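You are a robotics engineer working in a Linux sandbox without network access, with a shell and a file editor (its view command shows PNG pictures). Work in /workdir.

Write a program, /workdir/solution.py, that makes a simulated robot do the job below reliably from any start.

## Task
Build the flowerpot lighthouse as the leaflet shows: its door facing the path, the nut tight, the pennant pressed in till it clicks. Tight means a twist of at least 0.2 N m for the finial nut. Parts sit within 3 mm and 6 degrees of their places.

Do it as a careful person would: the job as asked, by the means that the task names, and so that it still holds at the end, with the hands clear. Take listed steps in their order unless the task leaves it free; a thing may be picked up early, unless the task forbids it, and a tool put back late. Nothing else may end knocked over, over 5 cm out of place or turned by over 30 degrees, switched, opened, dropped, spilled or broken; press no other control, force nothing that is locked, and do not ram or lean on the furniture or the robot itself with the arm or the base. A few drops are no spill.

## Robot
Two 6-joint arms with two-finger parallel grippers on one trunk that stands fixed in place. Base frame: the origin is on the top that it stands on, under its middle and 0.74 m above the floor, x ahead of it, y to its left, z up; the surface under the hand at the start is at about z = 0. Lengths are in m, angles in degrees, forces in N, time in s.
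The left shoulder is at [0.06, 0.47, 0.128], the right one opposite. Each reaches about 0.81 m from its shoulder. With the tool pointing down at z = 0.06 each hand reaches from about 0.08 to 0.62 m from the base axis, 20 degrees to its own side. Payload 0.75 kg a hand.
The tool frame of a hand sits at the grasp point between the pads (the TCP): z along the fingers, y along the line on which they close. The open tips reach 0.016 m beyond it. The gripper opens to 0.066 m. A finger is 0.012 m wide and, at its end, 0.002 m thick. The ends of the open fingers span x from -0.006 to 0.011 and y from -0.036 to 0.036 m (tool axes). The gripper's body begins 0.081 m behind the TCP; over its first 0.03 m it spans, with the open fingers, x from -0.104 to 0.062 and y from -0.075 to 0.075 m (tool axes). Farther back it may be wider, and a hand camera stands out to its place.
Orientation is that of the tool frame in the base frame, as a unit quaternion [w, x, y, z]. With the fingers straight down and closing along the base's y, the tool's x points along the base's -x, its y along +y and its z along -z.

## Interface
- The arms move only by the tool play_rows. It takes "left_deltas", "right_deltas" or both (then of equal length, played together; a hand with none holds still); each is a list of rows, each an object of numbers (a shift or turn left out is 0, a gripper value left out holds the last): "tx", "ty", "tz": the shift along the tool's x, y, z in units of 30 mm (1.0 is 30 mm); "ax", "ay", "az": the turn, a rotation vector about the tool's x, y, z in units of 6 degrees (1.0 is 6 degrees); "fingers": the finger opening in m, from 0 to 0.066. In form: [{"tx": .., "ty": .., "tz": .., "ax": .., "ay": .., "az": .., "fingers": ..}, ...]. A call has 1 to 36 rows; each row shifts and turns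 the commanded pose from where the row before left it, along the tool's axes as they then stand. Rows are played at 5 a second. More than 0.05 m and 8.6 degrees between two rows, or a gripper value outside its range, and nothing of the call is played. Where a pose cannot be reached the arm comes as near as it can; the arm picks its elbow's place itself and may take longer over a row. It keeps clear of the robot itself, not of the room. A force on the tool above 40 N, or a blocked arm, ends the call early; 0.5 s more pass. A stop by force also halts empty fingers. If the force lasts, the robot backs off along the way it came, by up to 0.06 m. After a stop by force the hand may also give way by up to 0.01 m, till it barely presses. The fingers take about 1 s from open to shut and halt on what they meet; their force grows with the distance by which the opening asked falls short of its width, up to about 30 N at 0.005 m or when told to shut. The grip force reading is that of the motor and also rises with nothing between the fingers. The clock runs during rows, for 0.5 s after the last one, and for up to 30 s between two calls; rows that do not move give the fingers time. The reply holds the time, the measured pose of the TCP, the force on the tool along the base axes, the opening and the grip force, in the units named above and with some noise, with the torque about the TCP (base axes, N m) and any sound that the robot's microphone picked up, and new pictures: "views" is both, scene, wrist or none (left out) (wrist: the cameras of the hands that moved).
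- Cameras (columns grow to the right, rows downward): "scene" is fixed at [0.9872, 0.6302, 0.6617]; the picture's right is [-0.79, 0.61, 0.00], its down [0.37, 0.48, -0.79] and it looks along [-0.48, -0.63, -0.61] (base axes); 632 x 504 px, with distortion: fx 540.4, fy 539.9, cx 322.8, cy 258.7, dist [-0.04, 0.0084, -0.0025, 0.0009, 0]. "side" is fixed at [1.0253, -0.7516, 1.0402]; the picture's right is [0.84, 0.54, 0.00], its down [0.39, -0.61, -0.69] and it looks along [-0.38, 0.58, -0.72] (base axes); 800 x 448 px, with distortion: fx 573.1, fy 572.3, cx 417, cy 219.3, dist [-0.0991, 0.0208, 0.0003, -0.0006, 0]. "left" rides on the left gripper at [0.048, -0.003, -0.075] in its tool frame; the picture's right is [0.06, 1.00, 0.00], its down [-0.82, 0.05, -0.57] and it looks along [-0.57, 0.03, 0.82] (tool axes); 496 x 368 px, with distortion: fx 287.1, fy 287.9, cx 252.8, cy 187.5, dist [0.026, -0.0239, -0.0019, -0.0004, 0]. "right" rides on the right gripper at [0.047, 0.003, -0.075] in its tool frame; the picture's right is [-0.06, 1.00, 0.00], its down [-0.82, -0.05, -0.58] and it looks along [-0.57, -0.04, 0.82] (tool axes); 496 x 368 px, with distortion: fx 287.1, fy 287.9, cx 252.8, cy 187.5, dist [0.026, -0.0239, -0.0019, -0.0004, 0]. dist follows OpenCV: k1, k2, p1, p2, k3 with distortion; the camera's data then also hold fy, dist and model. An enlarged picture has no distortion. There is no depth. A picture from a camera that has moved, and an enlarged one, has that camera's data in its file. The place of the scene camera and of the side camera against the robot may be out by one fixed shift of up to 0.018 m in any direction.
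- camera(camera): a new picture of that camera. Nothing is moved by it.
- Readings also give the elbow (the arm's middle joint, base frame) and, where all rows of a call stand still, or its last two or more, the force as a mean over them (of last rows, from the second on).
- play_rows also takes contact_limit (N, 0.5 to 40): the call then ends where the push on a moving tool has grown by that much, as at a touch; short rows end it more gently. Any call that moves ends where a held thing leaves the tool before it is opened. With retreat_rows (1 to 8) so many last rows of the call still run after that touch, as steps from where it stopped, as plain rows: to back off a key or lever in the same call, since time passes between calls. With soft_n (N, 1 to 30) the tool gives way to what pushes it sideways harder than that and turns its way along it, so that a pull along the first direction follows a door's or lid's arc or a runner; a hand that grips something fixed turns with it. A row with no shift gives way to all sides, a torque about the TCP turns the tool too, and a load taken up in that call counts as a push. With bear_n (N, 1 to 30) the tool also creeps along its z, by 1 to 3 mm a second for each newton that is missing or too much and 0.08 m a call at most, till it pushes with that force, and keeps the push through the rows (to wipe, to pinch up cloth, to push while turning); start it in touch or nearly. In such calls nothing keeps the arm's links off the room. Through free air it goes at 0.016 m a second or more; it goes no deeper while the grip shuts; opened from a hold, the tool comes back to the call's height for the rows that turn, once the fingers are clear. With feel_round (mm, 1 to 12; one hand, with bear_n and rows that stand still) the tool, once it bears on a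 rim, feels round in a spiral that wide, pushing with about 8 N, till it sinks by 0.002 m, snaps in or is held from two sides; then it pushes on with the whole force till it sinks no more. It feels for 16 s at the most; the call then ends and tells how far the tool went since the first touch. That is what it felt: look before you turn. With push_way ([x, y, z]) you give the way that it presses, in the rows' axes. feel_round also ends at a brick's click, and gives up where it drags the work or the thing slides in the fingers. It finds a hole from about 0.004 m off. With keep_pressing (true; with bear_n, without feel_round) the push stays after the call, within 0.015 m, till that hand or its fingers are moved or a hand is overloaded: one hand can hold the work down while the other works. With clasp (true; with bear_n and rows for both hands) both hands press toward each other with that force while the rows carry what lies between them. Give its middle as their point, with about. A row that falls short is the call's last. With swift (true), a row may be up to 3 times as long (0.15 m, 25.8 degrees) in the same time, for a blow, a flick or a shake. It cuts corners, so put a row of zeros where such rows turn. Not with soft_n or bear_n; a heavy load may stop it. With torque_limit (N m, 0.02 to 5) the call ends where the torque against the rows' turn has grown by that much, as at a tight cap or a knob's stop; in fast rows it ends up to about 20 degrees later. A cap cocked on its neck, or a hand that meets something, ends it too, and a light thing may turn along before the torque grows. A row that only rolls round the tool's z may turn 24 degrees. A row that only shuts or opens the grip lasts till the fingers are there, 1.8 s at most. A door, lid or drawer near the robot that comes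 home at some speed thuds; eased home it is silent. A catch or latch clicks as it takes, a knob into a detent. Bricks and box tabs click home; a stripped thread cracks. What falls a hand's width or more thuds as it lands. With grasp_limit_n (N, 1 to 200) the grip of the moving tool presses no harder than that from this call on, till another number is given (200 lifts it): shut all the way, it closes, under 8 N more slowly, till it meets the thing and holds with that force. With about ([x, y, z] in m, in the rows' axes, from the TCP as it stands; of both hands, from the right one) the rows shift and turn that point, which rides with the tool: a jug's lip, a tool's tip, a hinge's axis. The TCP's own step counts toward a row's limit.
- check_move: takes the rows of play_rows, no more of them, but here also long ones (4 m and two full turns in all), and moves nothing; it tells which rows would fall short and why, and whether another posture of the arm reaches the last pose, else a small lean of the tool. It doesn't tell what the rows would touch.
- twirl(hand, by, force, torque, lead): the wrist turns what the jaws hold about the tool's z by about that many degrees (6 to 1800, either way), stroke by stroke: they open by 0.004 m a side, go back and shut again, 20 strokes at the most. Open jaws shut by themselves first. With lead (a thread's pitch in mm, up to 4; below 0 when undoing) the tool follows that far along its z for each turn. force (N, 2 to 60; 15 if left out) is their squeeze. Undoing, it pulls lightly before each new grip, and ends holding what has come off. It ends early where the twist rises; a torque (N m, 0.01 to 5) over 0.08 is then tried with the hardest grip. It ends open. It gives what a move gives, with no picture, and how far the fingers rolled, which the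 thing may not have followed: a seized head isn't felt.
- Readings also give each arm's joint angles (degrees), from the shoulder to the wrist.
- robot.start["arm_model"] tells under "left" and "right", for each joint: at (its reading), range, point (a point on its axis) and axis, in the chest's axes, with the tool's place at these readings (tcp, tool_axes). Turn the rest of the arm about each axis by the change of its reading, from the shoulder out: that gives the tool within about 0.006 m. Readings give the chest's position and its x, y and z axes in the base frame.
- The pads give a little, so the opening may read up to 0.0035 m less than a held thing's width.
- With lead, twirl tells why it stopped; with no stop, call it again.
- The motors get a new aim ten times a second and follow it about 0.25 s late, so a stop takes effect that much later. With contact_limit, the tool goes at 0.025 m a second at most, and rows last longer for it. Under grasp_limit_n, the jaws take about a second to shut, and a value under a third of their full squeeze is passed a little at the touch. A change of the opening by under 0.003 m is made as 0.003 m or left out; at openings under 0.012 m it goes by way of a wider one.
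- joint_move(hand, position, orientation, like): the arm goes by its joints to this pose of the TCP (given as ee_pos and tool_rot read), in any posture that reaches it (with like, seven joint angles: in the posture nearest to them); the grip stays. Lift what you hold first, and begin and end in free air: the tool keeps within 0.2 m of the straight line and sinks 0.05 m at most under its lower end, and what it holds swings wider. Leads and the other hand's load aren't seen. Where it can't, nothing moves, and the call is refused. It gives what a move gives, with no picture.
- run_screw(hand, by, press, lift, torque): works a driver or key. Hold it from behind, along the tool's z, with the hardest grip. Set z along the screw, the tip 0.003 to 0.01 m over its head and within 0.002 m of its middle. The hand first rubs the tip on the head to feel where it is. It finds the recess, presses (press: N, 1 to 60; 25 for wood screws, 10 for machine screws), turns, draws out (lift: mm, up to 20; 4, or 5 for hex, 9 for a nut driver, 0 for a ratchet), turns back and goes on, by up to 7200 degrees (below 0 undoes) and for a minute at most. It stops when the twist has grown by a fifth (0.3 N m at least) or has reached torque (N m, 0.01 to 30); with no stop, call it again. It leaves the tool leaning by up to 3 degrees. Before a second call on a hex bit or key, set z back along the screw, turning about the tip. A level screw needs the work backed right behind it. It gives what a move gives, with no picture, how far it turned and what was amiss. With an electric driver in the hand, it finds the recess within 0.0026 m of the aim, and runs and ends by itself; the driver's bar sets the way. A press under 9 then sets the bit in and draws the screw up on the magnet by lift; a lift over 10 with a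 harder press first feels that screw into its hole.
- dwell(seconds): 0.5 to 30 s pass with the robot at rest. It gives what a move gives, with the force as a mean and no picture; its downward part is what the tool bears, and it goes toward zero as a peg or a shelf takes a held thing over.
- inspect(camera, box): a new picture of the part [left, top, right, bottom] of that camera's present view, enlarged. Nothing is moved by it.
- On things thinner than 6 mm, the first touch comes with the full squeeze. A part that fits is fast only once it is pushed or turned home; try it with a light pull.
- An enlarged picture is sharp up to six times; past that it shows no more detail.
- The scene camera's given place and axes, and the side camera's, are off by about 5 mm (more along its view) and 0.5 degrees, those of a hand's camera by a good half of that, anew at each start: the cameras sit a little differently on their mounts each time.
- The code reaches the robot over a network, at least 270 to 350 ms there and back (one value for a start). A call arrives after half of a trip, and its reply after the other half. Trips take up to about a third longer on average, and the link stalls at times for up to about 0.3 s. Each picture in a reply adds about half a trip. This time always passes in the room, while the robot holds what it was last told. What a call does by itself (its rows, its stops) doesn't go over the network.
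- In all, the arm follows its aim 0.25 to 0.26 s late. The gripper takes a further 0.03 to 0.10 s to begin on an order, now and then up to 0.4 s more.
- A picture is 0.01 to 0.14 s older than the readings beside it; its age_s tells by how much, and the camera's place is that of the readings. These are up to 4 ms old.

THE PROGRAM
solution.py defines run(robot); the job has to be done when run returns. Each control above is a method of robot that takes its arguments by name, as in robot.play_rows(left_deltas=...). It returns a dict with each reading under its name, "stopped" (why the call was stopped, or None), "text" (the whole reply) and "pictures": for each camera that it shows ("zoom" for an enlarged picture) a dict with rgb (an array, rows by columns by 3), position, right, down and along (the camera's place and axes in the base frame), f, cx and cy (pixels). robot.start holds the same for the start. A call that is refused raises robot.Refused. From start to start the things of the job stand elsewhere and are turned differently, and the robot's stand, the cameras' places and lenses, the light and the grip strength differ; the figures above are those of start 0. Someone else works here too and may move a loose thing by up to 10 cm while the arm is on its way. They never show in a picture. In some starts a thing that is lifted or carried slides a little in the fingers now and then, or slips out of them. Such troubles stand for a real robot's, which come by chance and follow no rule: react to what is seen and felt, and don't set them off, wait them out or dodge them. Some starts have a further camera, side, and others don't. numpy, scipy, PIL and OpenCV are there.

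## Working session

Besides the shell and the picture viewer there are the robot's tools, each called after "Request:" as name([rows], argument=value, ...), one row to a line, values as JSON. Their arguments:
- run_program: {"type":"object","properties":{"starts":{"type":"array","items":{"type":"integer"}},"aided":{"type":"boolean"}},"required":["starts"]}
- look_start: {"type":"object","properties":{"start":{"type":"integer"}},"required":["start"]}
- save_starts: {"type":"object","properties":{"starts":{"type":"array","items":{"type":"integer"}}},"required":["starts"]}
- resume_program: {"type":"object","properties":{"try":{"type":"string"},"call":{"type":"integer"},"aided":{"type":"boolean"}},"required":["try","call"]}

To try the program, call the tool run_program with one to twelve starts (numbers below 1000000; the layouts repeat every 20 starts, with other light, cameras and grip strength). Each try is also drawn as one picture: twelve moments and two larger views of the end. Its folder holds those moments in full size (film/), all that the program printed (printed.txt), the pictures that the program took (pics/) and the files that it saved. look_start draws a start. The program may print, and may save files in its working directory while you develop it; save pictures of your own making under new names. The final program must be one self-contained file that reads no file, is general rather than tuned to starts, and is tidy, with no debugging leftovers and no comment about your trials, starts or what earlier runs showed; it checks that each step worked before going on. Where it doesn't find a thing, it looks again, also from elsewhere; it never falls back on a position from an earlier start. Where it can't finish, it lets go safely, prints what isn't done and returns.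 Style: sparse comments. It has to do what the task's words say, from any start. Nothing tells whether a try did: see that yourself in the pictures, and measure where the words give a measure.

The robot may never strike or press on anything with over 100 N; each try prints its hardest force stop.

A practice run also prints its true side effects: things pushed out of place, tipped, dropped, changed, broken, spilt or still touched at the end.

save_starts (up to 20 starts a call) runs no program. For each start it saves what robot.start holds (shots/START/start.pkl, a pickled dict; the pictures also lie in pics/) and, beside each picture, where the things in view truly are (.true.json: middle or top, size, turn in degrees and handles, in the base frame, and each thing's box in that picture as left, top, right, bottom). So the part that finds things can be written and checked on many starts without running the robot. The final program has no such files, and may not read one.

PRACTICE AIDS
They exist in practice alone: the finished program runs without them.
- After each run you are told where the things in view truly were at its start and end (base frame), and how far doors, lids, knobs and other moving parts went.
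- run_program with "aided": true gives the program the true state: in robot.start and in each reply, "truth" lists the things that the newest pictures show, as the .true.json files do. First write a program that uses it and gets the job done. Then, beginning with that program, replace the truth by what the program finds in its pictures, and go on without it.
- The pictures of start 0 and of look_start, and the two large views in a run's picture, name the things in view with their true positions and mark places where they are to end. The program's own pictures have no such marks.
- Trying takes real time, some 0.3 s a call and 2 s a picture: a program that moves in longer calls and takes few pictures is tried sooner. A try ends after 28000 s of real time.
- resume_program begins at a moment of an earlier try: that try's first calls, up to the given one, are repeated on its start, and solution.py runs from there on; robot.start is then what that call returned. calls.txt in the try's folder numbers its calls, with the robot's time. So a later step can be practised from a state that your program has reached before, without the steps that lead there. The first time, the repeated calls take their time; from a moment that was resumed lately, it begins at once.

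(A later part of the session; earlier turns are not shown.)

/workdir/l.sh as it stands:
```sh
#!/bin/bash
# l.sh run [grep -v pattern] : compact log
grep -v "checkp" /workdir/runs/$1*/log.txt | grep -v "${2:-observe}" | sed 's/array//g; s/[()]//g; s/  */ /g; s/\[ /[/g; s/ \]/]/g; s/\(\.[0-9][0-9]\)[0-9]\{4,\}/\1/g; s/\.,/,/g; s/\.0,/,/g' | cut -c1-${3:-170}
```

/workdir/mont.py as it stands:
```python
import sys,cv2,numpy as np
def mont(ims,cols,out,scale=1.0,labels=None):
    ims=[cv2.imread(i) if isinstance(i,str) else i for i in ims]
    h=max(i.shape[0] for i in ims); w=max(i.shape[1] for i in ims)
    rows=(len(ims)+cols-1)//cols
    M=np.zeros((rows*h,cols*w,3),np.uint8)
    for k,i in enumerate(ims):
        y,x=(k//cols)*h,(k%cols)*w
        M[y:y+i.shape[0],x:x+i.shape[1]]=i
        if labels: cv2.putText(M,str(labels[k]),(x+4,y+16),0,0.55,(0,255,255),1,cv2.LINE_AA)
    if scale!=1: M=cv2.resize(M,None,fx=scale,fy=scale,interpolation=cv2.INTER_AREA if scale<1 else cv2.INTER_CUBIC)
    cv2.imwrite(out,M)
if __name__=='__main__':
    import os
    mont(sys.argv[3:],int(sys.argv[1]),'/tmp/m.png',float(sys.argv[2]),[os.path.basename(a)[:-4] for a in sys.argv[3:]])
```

View /workdir/runs/036_start0/film.png

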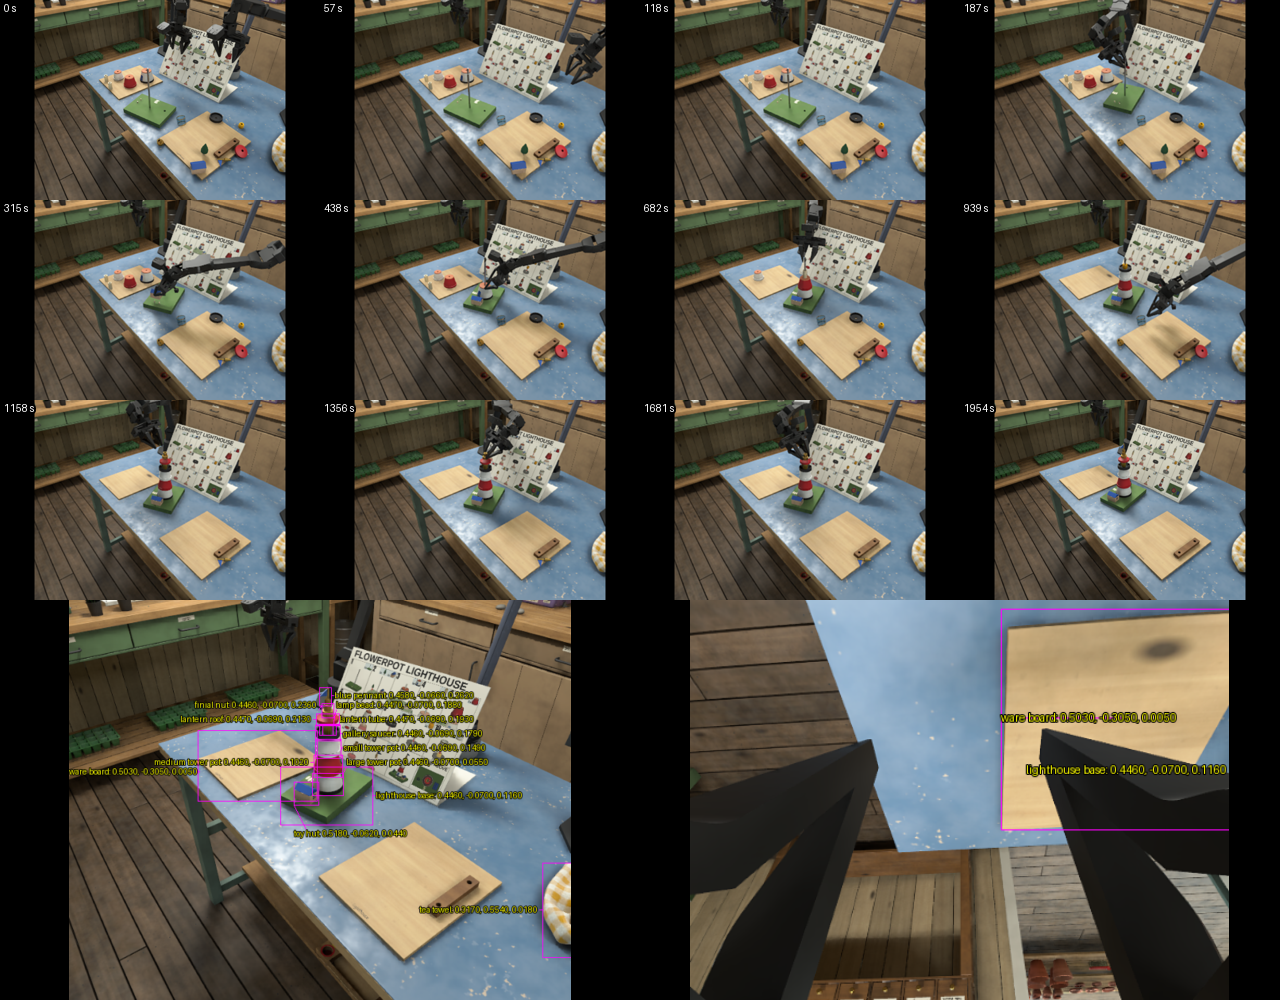

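```bash
cd /workdir; echo == 3; ./l.sh 036_start3 "search\|learn" 170 | awk '/DONE tree/{p=1} p{print} /DONE hut/{exit}'; echo == 11;  ./l.sh 036_start11 "search\|learn" 170 | awk '/DONE tree/{p=1} p{print} /DONE spacer/{exit}' | grep -v observe1
```

```text
== 3
[122 258s] DONE tree [-0.1 0.3 -0.1] 0.13 70.14
[126 258s] PLAN hut left 2.0 lean 144 0 18.0 170 180 [540. 124.5 23.5]
[131 282s] observe1 left {'hut': 0.8} moved [0.7 -1.4 0.4 -0.3 0.5 -0.7]
[134 291s] at grasp [-0. -0.4 0.1 -1. 0.6 -0.] [-2.6 2.2 0.4]
[135 293s] shut 50.4 49.0 [-2.6 2.7 1.3] 13.5
[140 304s] observe1 left {'hut': 0.84} moved [-0.1 0. 0.7 0.1 0.1 -0.]
[149 320s] observe1 left {'hut': 0.77, 'base': 0.76} moved [0.1 -0.1 0.1 -0.1 -0. 0.]
[149 320s] left at [33.8 177.7 0.9] 88.65
[149 320s] PLAN hut left 8.0 lean 75 1 18.0 200 180 [559.5 105. 23.5]
[155 355s] observe1 left {'hut': 0.81} moved [0.2 0.1 -0.1 0.2 0.1 0.]
[160 367s] at grasp [-0.7 0.3 0.5 -0.5 0.9 -0.] [-1.9 3.8 -0.1]
[161 369s] shut 53.1 49.0 [-2.4 1.7 2.1] 14.6
[166 377s] observe1 left {'hut': 0.8} moved [0.6 0.1 -0.1 -0. 0. 0.1]
[180 403s] observe1 left {'hut': 0.82, 'base': 0.82} moved [-0.1 0. 0.3 -0. -0.1 -0.1]
[180 403s] left at [54.1 158.8 1.1] 89.70
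[180 403s] PLAN base right 0.4 lean 30 0 190.0 20 20 [383.3 -66.7 0.]
[186 425s] observe1 right {'base': 0.81} moved [0.4 0.4 -0.5 0.1 0.1 0.]
[188 432s] at grasp [-1. 0.5 -0.6 -0.2 0.1 0.] [-2. -2.3 -0.6]
[189 434s] shut 7.7 7.8 [-0.5 0. 1.3] 25.2
[191 439s] lifted [-0. 0. 0.9 -0.1 -0.2 0.3] [-2.4 -3.3 -7.3]
[201 462s] observe1 right {'base': 0.78} moved [0.1 -0.1 0.6 -0.2 -0.5 -0.1]
[201 462s] base [2.7 0. 0.1 0. 0. -0.2]
[201 462s] PLAN hut left 0.8 lean 47 0 18.0 180 180 [389.6 5.2 22.3]
[208 484s] observe1 left {'hut': 0.84} moved [0.5 0.2 -0.2 -0.2 -0.2 0.1]
[210 491s] at grasp [0.4 -0.1 -0. -0.1 -0.2 0.] [-0.8 1.9 -0.6]
[211 493s] shut 48.30 49.0 [-1.4 1.7 0.5] 15.0
[216 503s] observe1 left {'hut': 0.86, 'base': 0.76} moved [-0.7 -0.3 -0.4 -0.5 -0. 0.2]
[216 503s] seen [-1.7 0.9 23.9] 1.25 [0.3 -0.3 0.3]
[227 520s] observe1 left {'hut': 0.85, 'base': 0.82} moved [0.4 -0.2 0.3 0.6 -0.1 -0.]
[227 520s] seen [-1. 0.7 5.2] 0.47 [0.3 -0.9 0.3]
[234 530s] observe1 left {'hut': 0.83, 'base': 0.81} moved [-0. -0.2 -0.1 -0.1 0.2 -0.1]
[234 530s] seen [-0.2 -0.1 4.7] 0.45 [0.7 -0.3 0.1]
[238 535s] observe1 left {'hut': 0.85, 'base': 0.81} moved [-0.2 0.3 -0. 0. -0.1 -0.1]
[238 535s] seen [-0.6 -0.1 -2.] 1.41 [-1.6 3.4 7.7]
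[238 535s] seat [-0.6 -0.1 7.] [-1.6 3.4 7.7]
[244 545s] observe1 left {'hut': 0.83, 'base': 0.82} moved [0.1 -0. -0.1 -0.1 0. 0.1]
[244 545s] left at [0.7 0.4 0.] 0.31
[244 545s] DONE hut [0.7 0.4 0.] 0.33 -0.57
== 11
[140 339s] DONE tree [-0.2 0. 0.3] 0.27 -80.55
[144 339s] PLAN hut left 0.8 lean 60 0 18.0 180 180 [421.9 -35.1 23.2]
[153 369s] at grasp [0.7 0.2 -0.2 -0.2 -0.2 -0.] [-0.4 -0.4 0.]
[154 371s] shut 48.4 49.0 [0.5 -1. -0.7] 13.0
[159 379s] seen [-0.3 -0.3 25.1] 0.74 [-2.9 2. 1.1]
[164 386s] seen [0.3 -0.3 5.] 0.35 [-2.1 2.2 -0.3]
[168 392s] seen [-0.8 -0.2 -2.2] 0.54 [-2.1 2.2 5.6]
[168 392s] seat [-0.8 -0.2 6.8] [-2.1 2.2 5.6]
[174 402s] left at [0. -0.3 -0.] 0.26
[174 402s] DONE hut [0. -0.3 -0.] 0.31 -0.60
[178 402s] ALARM hut 0.78 0.37 88
[180 402s] find hut 0.78 [423.9 -37. 44.9] 0 was [422.5 -35.2 43.1] [[428, -35, 44.], -101, 0]
[182 402s] door 0.03 32
[182 402s] PLAN large right 1.8 lean 47 0 54.0 280 280 [397.8 -103. 24.1]
[188 429s] door 0.37 153
[191 438s] at grasp [-0.2 -0.1 1.2 0.1 0.4 0.1] [-1.6 0.6 -0.1]
[192 440s] shut 58.5 56.0 [-0.9 -0.5 -0.5] 12.9
[198 453s] seen [3.6 5.6 77.] 0.22 [0.5 1. 0.5]
[203 460s] seen [-0.9 -0.7 4.7] 0.28 [-0.8 -1.6 -1.1]
[208 467s] seen [0.3 0.1 4.6] 0.48 [-0.4 0.2 -1.1]
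[212 472s] seen [2.5 1.3 -4.4] 0.82 [-2. 1. 4.9]
[214 482s] seat [2. 0.4 -0.] [-0.8 1.1 0.2]
[220 488s] left at [0.2 -0.1 0.] 0.86
[222 488s] door 0.0 0
[227 506s] door 0.77 1
[233 524s] door 0.0 0
[237 536s] at grasp [0.3 -0.1 -0.8 0.1 0.2 0.2] [-0.3 0.2 -0.9]
[237 536s] STROKE large right 47 0 -80 -80.0
[238 538s] shut 60.69 56.0 [-1. -1.5 0.3] 13.2
[248 555s] door 0.0 0
[253 571s] door 0.57 -5
[259 589s] door 0.0 0
[261 597s] at grasp [0.4 -0.5 -1.1 0.2 0.2 -0.1] [0.9 0.6 -0.1]
[261 597s] STROKE large right 47 0 -70 -69.5
[262 599s] shut 59.7 56.0 [3.1 2.2 0.4] 13.4
[269 611s] door 0.86 2
[269 611s] DONE large [0.4 -0.3 -0.3] 0.50 1.95
[273 611s] PLAN hut left 0.5 lean 40 0 18.0 180 180 [421.8 -36.6 23.8]
[281 641s] at grasp [-0.6 0.3 -0.8 -0.2 -0.1 -0.2] [-2.8 3.4 -0.5]
[282 644s] shut 48.4 49.0 [-3.1 3.3 -0.2] 13.4
[287 649s] seen [0.1 0.8 22.4] 0.29 [1.6 -0.8 0.6]
[295 661s] seen [-0.1 -0.4 4.6] 0.39 [0.1 0.2 -1.6]
[299 667s] seen [-0.1 -0.1 -7.5] 0.22 [-0.8 0.1 0.8]
[299 667s] seat [-0.1 -0.1 1.5] [-0.8 0.1 0.8]
[305 677s] left at [0.2 -0.1 0.2] 0.13
[305 677s] DONE hut [0.2 -0.1 0.2] 0.08 -0.01
[309 677s] PLAN spacer right 0.4 lean 30 0 26.0 10 330 [397.2 -103.8 86.3]
[317 702s] at grasp [-0. -0.6 -0. -0. -0. -0.2] [-2.4 -1.1 0.4]
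[318 704s] shut 18.1 19.0 [-0.6 -1.7 0.7] 12.8
[323 713s] seen [-0.2 0.9 23.4] 0.35 [0.2 0. -0.8]
[333 728s] seen [0.1 0.1 3.] 0.24 [-1.2 -1.1 -0.4]
[337 734s] seen [0.2 -1.1 -10.9] 0.22 [0.2 0.3 1.5]
[339 744s] seat [0.9 -1.1 -0.7] [0. -0.7 3.8]
[345 751s] left at [0.5 0.1 -0.7] 0.17
[345 751s] DONE spacer [0.5 0.1 -0.7] 0.11 -40.21
```

```bash
cd /workdir; echo == 5; ./l.sh 036_start5 "search\|learn" 170 | awk '/PLAN tree/{p=1} p{print} /PLAN hut/{exit}';  ./l.sh 036_start5 "search\|learn\|find base" 200 | awk '/DONE small/{p=1} p{print} /DONE saucer/{exit}'; for s in 14 16; do echo == $s; ./l.sh 036_start$s "search\|learn\|observe1" 200 | awk '/DONE bead/{p=1} p{print} /DONE tube/{exit}'; done
```

```text
== 5
[83 185s] PLAN tree left 0.3 lean 30 0 25.0 10 110 [515.1 41.9 10.2]
[89 203s] observe1 left {'tree': 0.75} moved [1.6 0.5 -0.5 -1.4 -0.4 -0.2]
[91 211s] at grasp [-0.1 -0.2 -1. -0.1 -0.1 -0.] [3.7 -1.3 -0.6]
[92 213s] shut 24.79 26.0 [2.5 -2.3 0.4] 13.3
[98 226s] observe1 left {'tree': 0.73, 'base': 0.84} moved [0.8 -0.8 -0.9 -0.1 -0.2 -0.4]
[98 226s] seen [2.5 -2. 18.4] 3.75 [-1.8 1. 0.3]
[109 244s] observe1 left {'tree': 0.75, 'base': 0.85} moved [-0.9 1. -0. 0.1 -0. 0.2]
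[109 244s] seen [-0. -0.2 4.9] 0.27 [1.8 -1. 0.8]
[113 250s] observe1 left {'tree': 0.78, 'base': 0.84} moved [-0.1 0.1 -0.1 0. 0.1 0.1]
[113 250s] seen [0.2 -0.1 -6.6] 0.12 [0. 0. 0.7]
[113 250s] seat [0.2 -0.1 5.4] [0. 0. 0.7]
[119 259s] observe1 left {'tree': 0.8, 'base': 0.87} moved [0.6 -0.9 -0. 0. 0.2 -0.]
[119 259s] left at [-0.3 0.4 0.] 0.10
[119 259s] DONE tree [-0.3 0.4 0.] 0.12 99.88
[121 259s] ALARM pennant 0.27 0.56 214
[123 259s] find pennant 0.82 [444.6 135.1 8.8] 112 was [450.9 139.9 9.4] [[446, 137, 10.], -17, 113]
[125 259s] PLAN hut left 0.3 lean 15 0 18.0 270 90 [377.7 12.2 23.]
[368 707s] DONE small [-0.1 -0.1 -0.4] 0.30 -10.14
[372 707s] ALARM base 0.64 0.29 47
[454 875s] TROUBLE the base is nowhere to be seen ['persist', 'mount']
[497 940s] PLAN saucer left 0.6 lean 40 0 10.0 210 120 [449.6 12.3 171.5]
[503 958s] observe1 left {'saucer': 0.72} moved [-0.8 -0.1 -0.4 0.2 -0. -0.2]
[506 967s] at grasp [-0. 0.4 -0.3 -0.2 0.1 0.1] [0.8 0.5 0.4]
[507 969s] shut 56.9 58.0 [2. 0.2 1.] 13.8
[508 972s] !! ['stopped in row 8 left hand: the held thing left the tool; the commanded pose is now the measured one'] stopped in row 8 left hand: the held thing left the tool; the commanded pose is n
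[509 973s] TROUBLE the left arm stopped: stopped in row 8 left hand: the held thing left the tool; the commanded pose is now the measured one ['persist', 'mount', 'move', 'slide', 'follow', 'play']
[520 990s] find saucer 0.82 [370.9 290.4 15.1] 0 was [371.7 290.1 69.3] [[372, 292, 16.], -106, 0]
[520 990s] PLAN saucer left 0.6 lean 40 0 10.0 210 120 [449.6 12.3 171.5]
[525 1003s] observe1 left {'saucer': 0.73} moved [-0.8 0.1 -0.7 0.2 -0. -0.2]
[528 1012s] at grasp [0.2 -1.1 0.5 -0. 0.1 0.] [-0.6 -1.1 0.7]
[529 1014s] shut 56.9 58.0 [2.1 0.4 3.7] 13.2
[534 1025s] observe1 left {'saucer': 0.62, 'base': 0.73} moved [0.7 -1.1 -0.4 0.1 -0. 0.]
[534 1025s] seen [-2.6 -1.1 23.2] 0.44 [-0.8 1.6 -1.6]
[539 1032s] observe1 left {'saucer': 0.62, 'base': 0.77} moved [-0.1 -0.1 0. -0.1 -0. -0.1]
[539 1032s] seen [-0.2 0.2 4.3] 0.54 [-0.6 0.9 -1.8]
[543 1037s] observe1 left {'saucer': 0.68, 'base': 0.76} moved [-0.9 0.9 0.1 0.2 0.2 -1.3]
[543 1037s] seen [-0.6 0.7 -4.] 0.39 [0.8 -2.6 0.9]
[545 1046s] seat [0.4 0.9 0.9] [-0.5 0.8 -0.4]
[551 1053s] observe1 left {'saucer': 0.69, 'base': 0.72} moved [-0. -1.2 -0.6 -0.1 -0.3 1.1]
[551 1053s] left at [0.6 0.1 -0.4] 0.18
[551 1053s] DONE saucer [0.6 0.1 -0.4] 0.16 -89.95
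== 14
[470 868s] DONE bead [-0.5 0.2 -0.] 0.43 -90.20
[474 868s] ALARM tube 0.81 0.33 530
[476 868s] find tube 0.8 [601.3 312.6 23.6] 0 was [601.3 312.6 23.6] [[598, 314, 25.], 60, 0]
[476 868s] PLAN tube left 0.5 lean 47 0 22.0 60 220 [431.3 -44.2 176.]
[483 890s] at grasp [0.1 -0.2 0.3 -0. -0. -0.2] [1.9 -1.3 0.9]
[484 892s] shut 37.19 38.4 [1.7 -1.9 2.] 13.5
[489 902s] seen [1.5 5.8 18.1] 0.71 [-2.3 3.4 -2.2]
[496 911s] seen [-0.3 0.6 3.] 0.18 [-2.1 1.2 -2.]
[500 916s] seen [0.7 -2.3 -9.8] 0.45 [0.2 -0.4 -0.3]
[502 924s] seat [-0.9 -2.1 0.1] [0.5 1.1 1.6]
[508 930s] left at [-0.3 -3.1 -0.1] 0.55
[508 930s] PLAN tube right 0.4 lean 40 0 22.0 150 310 [431.4 -44.2 176.1]
[518 958s] at grasp [-1.1 0.3 -0.4 0.6 0.2 -0.1] [-1. -0.8 -1.4]
[519 960s] shut 37.19 38.4 [-1.3 -0.7 0.4] 16.2
[524 966s] seen [-2.3 -2.3 18.6] 1.06 [0. 0.4 -0.8]
[531 975s] seen [-0.4 0.4 3.2] 0.51 [-1.2 -0.2 -1.8]
[535 980s] seen [3.1 1.6 -8.5] 0.39 [2.1 2.2 0.7]
[537 989s] seat [-0.4 0.8 0.1] [-0.8 -0.2 0.1]
[543 995s] left at [-0.2 0.8 -0.1] 0.57
[543 995s] DONE tube [-0.2 0.8 -0.1] 0.63 160.03
== 16
[527 1012s] DONE bead [0.3 0.3 0.3] 0.19 -29.78
[531 1012s] PLAN tube left 0.5 lean 40 0 22.0 40 120 [426.9 5.5 175.3]
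[539 1037s] at grasp [-0.1 -0.9 -0.3 -0.5 -0. -0.3] [-0.3 0.5 0.]
[540 1039s] shut 36.4 38.4 [-0.9 1.2 0.3] 12.4
[545 1049s] seen [2.6 -2.8 20.9] 0.84 [-1.2 1.5 -1.1]
[554 1063s] seen [0.1 -0.2 3.9] 0.17 [-0.8 1.1 -1.8]
[558 1069s] seen [-0.2 -0. -11.7] 0.35 [-0.4 0.6 -0.9]
[560 1077s] seat [0. 1.8 -0.5] [-0.4 -0.2 1.3]
[566 1084s] left at [-0.2 2. -0.] 0.22
[566 1084s] PLAN tube left 0.4 lean 52 0 22.0 40 120 [426.9 5.5 175.1]
[573 1099s] at grasp [-0.1 0.1 1.3 -0.2 0.1 0.2] [-1.2 1.2 -0.3]
[574 1102s] shut 36.4 38.4 [-0.2 0.5 0.6] 12.5
[579 1107s] seen [-0.4 0.7 17.1] 0.46 [-1.4 0.7 -1.2]
[585 1115s] seen [0.2 -0.1 3.9] 0.49 [-0.4 0.3 -1.1]
[589 1120s] seen [-2.2 -0.9 -6.8] 0.38 [0.5 0.5 1.]
[592 1131s] seat [-0.7 0.7 -0.2] [0.8 -1.5 0.3]
[598 1138s] left at [-0.8 0.8 0.1] 0.20
[598 1138s] DONE tube [-0.8 0.8 0.1] 0.22 80.02
```

```bash
cd /workdir; python3 mont.py 1 0.9 runs/036_start0/dbg/0359* runs/036_start0/dbg/0374* runs/036_start0/dbg/0389* runs/036_start16/dbg/0424*; cat runs/036_start*/review.txt | python3 -c "
import sys,collections,numpy as np
d=collections.defaultdict(list)
for l in sys.stdin:
    n,name,e,c,k=l.split()
    if int(k)>30: d[name].append((float(e),float(c)))
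for k,v in d.items():
    v=np.array(v); print(k,len(v),np.sort(v[:,0])[:5],np.sort(v[:,1])[:5],np.median(v,0))
"
```

```text
base 214 [0.17 0.34 0.36 0.46 0.49] [0.29 0.47 0.5  0.5  0.5 ] [0.79 0.87]
large 32 [0.63 0.67 0.68 0.68 0.68] [0.78 0.8  0.81 0.85 0.85] [0.73 0.9 ]
medium 55 [0.57 0.6  0.61 0.61 0.62] [0.75 0.93 0.93 0.93 0.93] [0.74 0.96]
small 54 [0.46 0.55 0.6  0.63 0.7 ] [0.77 0.83 0.84 0.84 0.85] [0.73  0.945]
saucer 107 [0.5  0.63 0.63 0.67 0.68] [0.72 0.78 0.83 0.83 0.85] [0.77 0.93]
hut 196 [0.35 0.38 0.39 0.42 0.57] [0.37 0.4  0.48 0.52 0.57] [0.78 0.77]
tree 187 [0.26 0.42 0.54 0.56 0.57] [0.82 0.83 0.85 0.87 0.87] [0.73 0.95]
nut 153 [0.61 0.62 0.62 0.62 0.63] [0.37 0.38 0.39 0.4  0.4 ] [0.75 0.65]
spacer 67 [0.58 0.6  0.61 0.63 0.63] [0.65 0.66 0.68 0.68 0.7 ] [0.74 0.84]
tube 110 [0.59 0.62 0.62 0.62 0.63] [0.12 0.27 0.3  0.31 0.31] [0.73 0.73]
roof 135 [0.6  0.65 0.68 0.69 0.69] [0.93 0.94 0.94 0.95 0.95] [0.74 0.97]
pennant 182 [0.27 0.47 0.49 0.51 0.54] [0.49 0.56 0.74 0.77 0.78] [0.72 0.87]
bead 108 [0.49 0.51 0.56 0.58 0.6 ] [0.54 0.64 0.65 0.68 0.68] [0.68 0.81]
```

View /tmp/m.png

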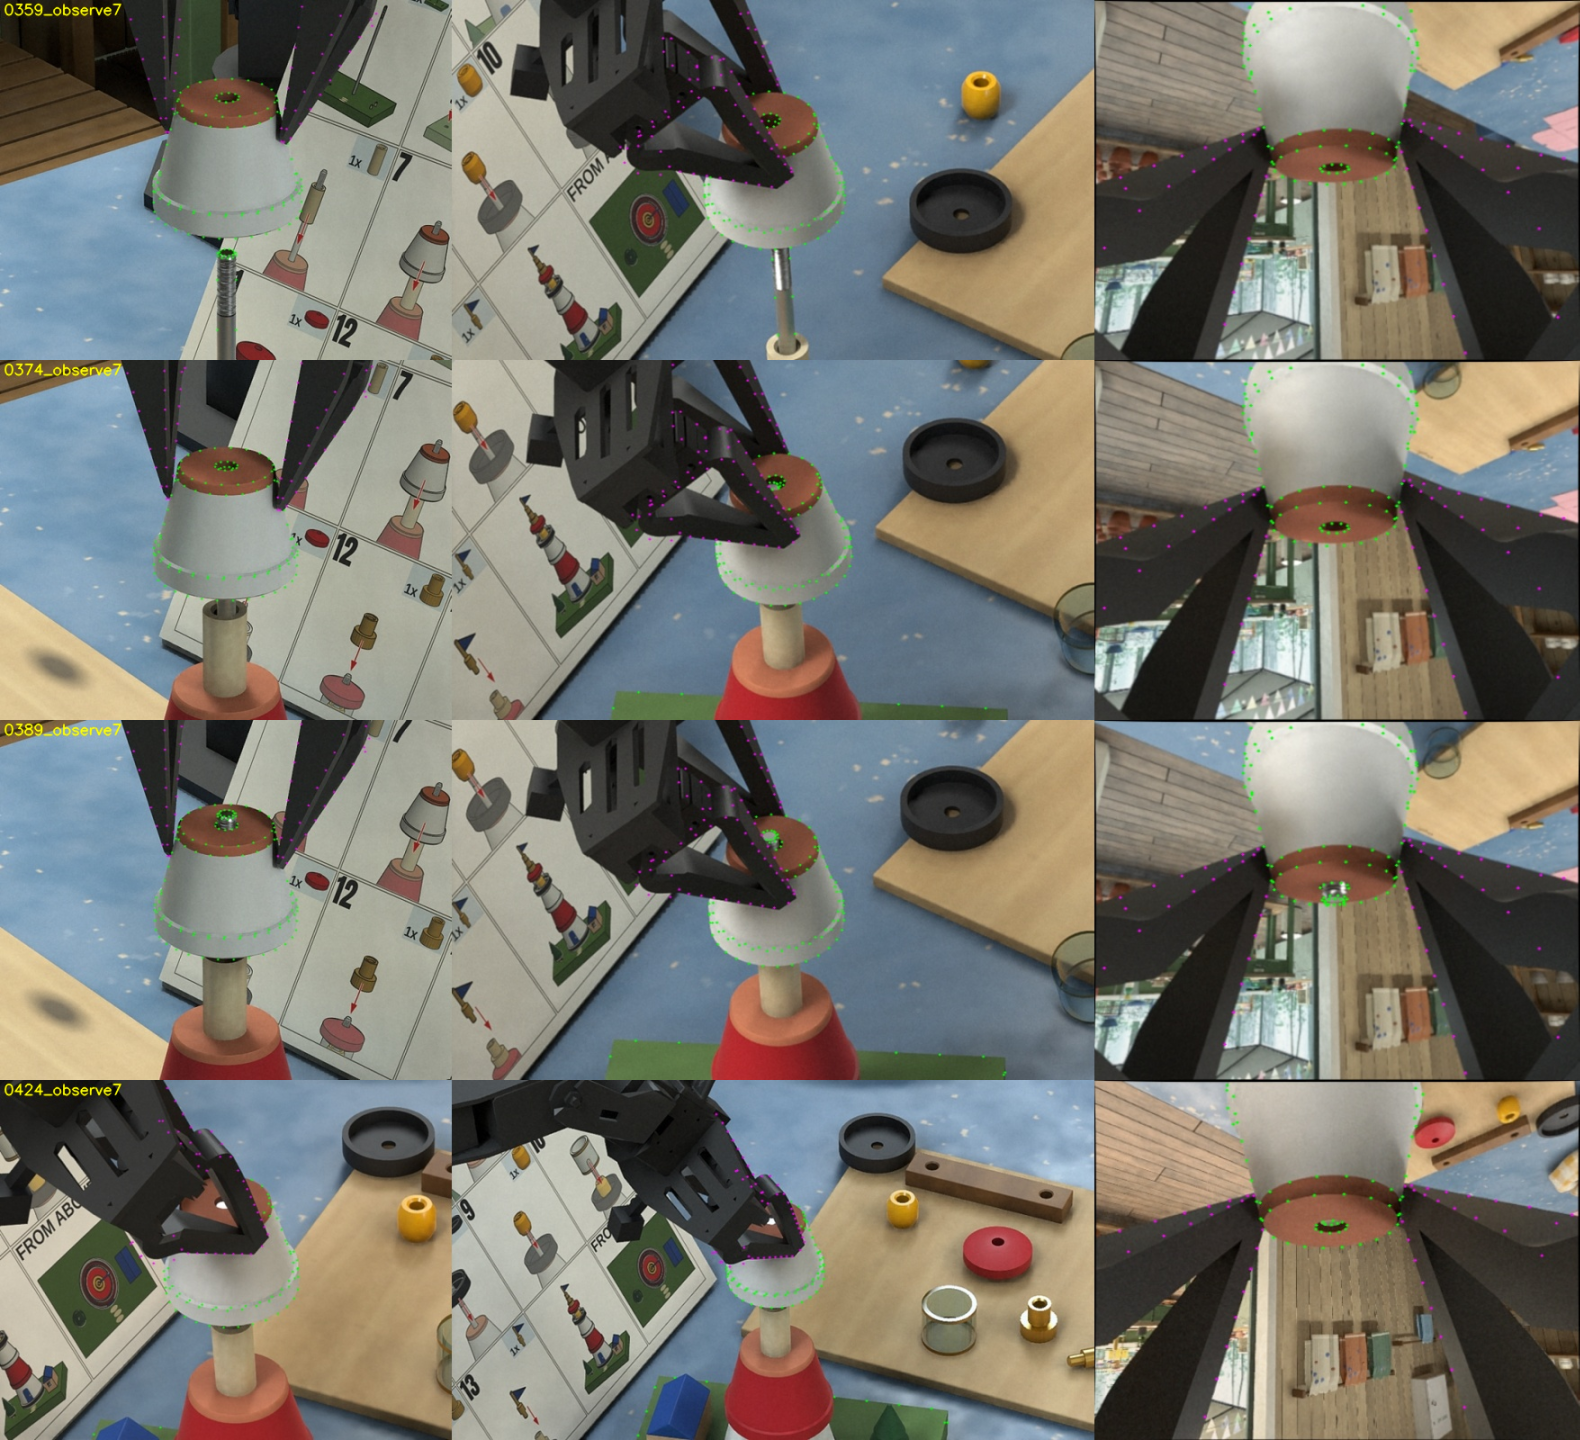

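```bash
cd /workdir; cat runs/036_start*/log.txt | python3 -c "
import sys,collections,re,numpy as np
d=collections.defaultdict(list)
for l in sys.stdin:
    if 'observe' in l:
        for n,s in re.findall(r\"'(\w+)': ([\d.]+)\",l): d[n].append(float(s))
for k,v in d.items():
    v=np.array(v); print(k,len(v),np.sort(v)[:8],np.median(v))
"; grep -h "surveyed \[" runs/036_start*/log.txt | python3 -c "
import sys,collections,re,numpy as np
d=collections.defaultdict(list)
for l in sys.stdin:
    for n,s in re.findall(r\"'(\w+)', ([\d.]+)\",l): d[n].append(float(s))
for k,v in d.items():
    v=np.array(v); print(k,len(v),np.sort(v)[:6],np.median(v))
"; cat dev/sub.py; grep -n "match(\|borne_out(\|quality(" src/*.py dev/harness.py dev/tsurvey.py dev/mock.py | cut -c1-150
```

```text
base 1118 [0.56 0.6  0.63 0.63 0.64 0.64 0.64 0.64] 0.75
tree 55 [0.68 0.69 0.69 0.69 0.7  0.71 0.71 0.71] 0.76
hut 65 [0.71 0.72 0.74 0.76 0.77 0.77 0.78 0.78] 0.81
large 82 [0.65 0.65 0.65 0.66 0.67 0.68 0.68 0.68] 0.76
spacer 103 [0.67 0.69 0.69 0.7  0.7  0.71 0.71 0.72] 0.75
medium 51 [0.58 0.61 0.63 0.63 0.63 0.64 0.64 0.64] 0.68
small 53 [0.5  0.51 0.52 0.52 0.53 0.54 0.56 0.56] 0.6
saucer 55 [0.62 0.62 0.63 0.64 0.64 0.64 0.64 0.65] 0.71
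bead 53 [0.73 0.74 0.76 0.76 0.77 0.77 0.78 0.78] 0.8
tube 61 [0.67 0.67 0.67 0.68 0.68 0.68 0.69 0.69] 0.73
roof 51 [0.76 0.76 0.77 0.77 0.77 0.78 0.78 0.78] 0.83
nut 256 [0.71 0.72 0.74 0.74 0.74 0.75 0.75 0.75] 0.81
pennant 80 [0.68 0.68 0.68 0.68 0.68 0.68 0.69 0.69] 0.745
base 20 [0.79 0.8  0.81 0.81 0.81 0.81] 0.825
board 40 [0.72 0.76 0.77 0.79 0.79 0.79] 0.83
leaflet 20 [0.46 0.46 0.46 0.48 0.48 0.48] 0.51
rack 20 [0.63 0.66 0.67 0.69 0.7  0.71] 0.73
large 20 [0.75 0.75 0.75 0.76 0.77 0.77] 0.785
medium 20 [0.76 0.76 0.78 0.78 0.78 0.78] 0.795
small 20 [0.69 0.71 0.72 0.73 0.73 0.74] 0.765
saucer 20 [0.74 0.76 0.78 0.78 0.78 0.78] 0.8
roof 20 [0.78 0.78 0.79 0.79 0.79 0.8 ] 0.85
hut 20 [0.75 0.75 0.76 0.77 0.78 0.78] 0.81
tree 20 [0.71 0.72 0.72 0.73 0.73 0.74] 0.765
bead 20 [0.66 0.7  0.7  0.7  0.71 0.71] 0.73
nut 20 [0.61 0.62 0.64 0.67 0.67 0.68] 0.7
pennant 20 [0.65 0.67 0.71 0.71 0.73 0.74] 0.765
spacer 40 [0.62 0.63 0.63 0.64 0.64 0.66] 0.71
tube 20 [0.66 0.66 0.66 0.66 0.67 0.68] 0.69
clutter 32 [0.13 0.14 0.14 0.15 0.17 0.17] 0.265
def sub(p,*pairs):
    s=open(p).read()
    for a,b in pairs:
        assert s.count(a)==1,(p,a,s.count(a)); s=s.replace(a,b)
    open(p,'w').write(s)
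src/c_vision.py:270:def match(thing, views, others=()):
src/c_vision.py:282:def borne_out(things, views, others=()):
src/c_vision.py:284:    scores, counts = np.array([match(thing, views, others) for thing in things]).T
src/c_vision.py:359:        scores, counts = np.array([match(t, [v for v in views if sway(frame, t, v)], [*things, *others])
src/c_vision.py:413:def quality(thing, views, others=()):
src/c_vision.py:414:    edges, count = match(thing, views, others)
src/c_vision.py:459:            found.append((quality(thing, views, others), thing))
src/e_room.py:146:            scores = {thing: borne_out(self.family(thing), views, self.things) for thing in loose}
src/f_survey.py:38:            if quality(thing, near, self.things) < SURE:
src/f_survey.py:41:                if again[0] > quality(thing, views + near, self.things):
src/f_survey.py:84:                (edges, count), colour = match(thing, views, self.things), tint(thing, views, self.things)
src/f_survey.py:119:                found.append((quality(guess, views, self.things) + 0.02, guess))
dev/harness.py:86:                t.pose=pose(R,cen-R@t.shape.middle); hunt(t,[t],views,spread(2,8),th,200); fit([t],views,{t:spread(2,8)},th); s=matc
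dev/harness.py:89:    say('things',[(t.name,round(match(t,wide,th)[0],2)) for t in th]); dev_save('survey',wide[:3],th); dev_save('survey2',wide[3:],t
dev/harness.py:105:    say('surveyed',[(t.name,round(quality(t,views,room.things),2),round(tilt_of(t.pose)/DEG)) for t in room.things],'lost',[t.name 
```

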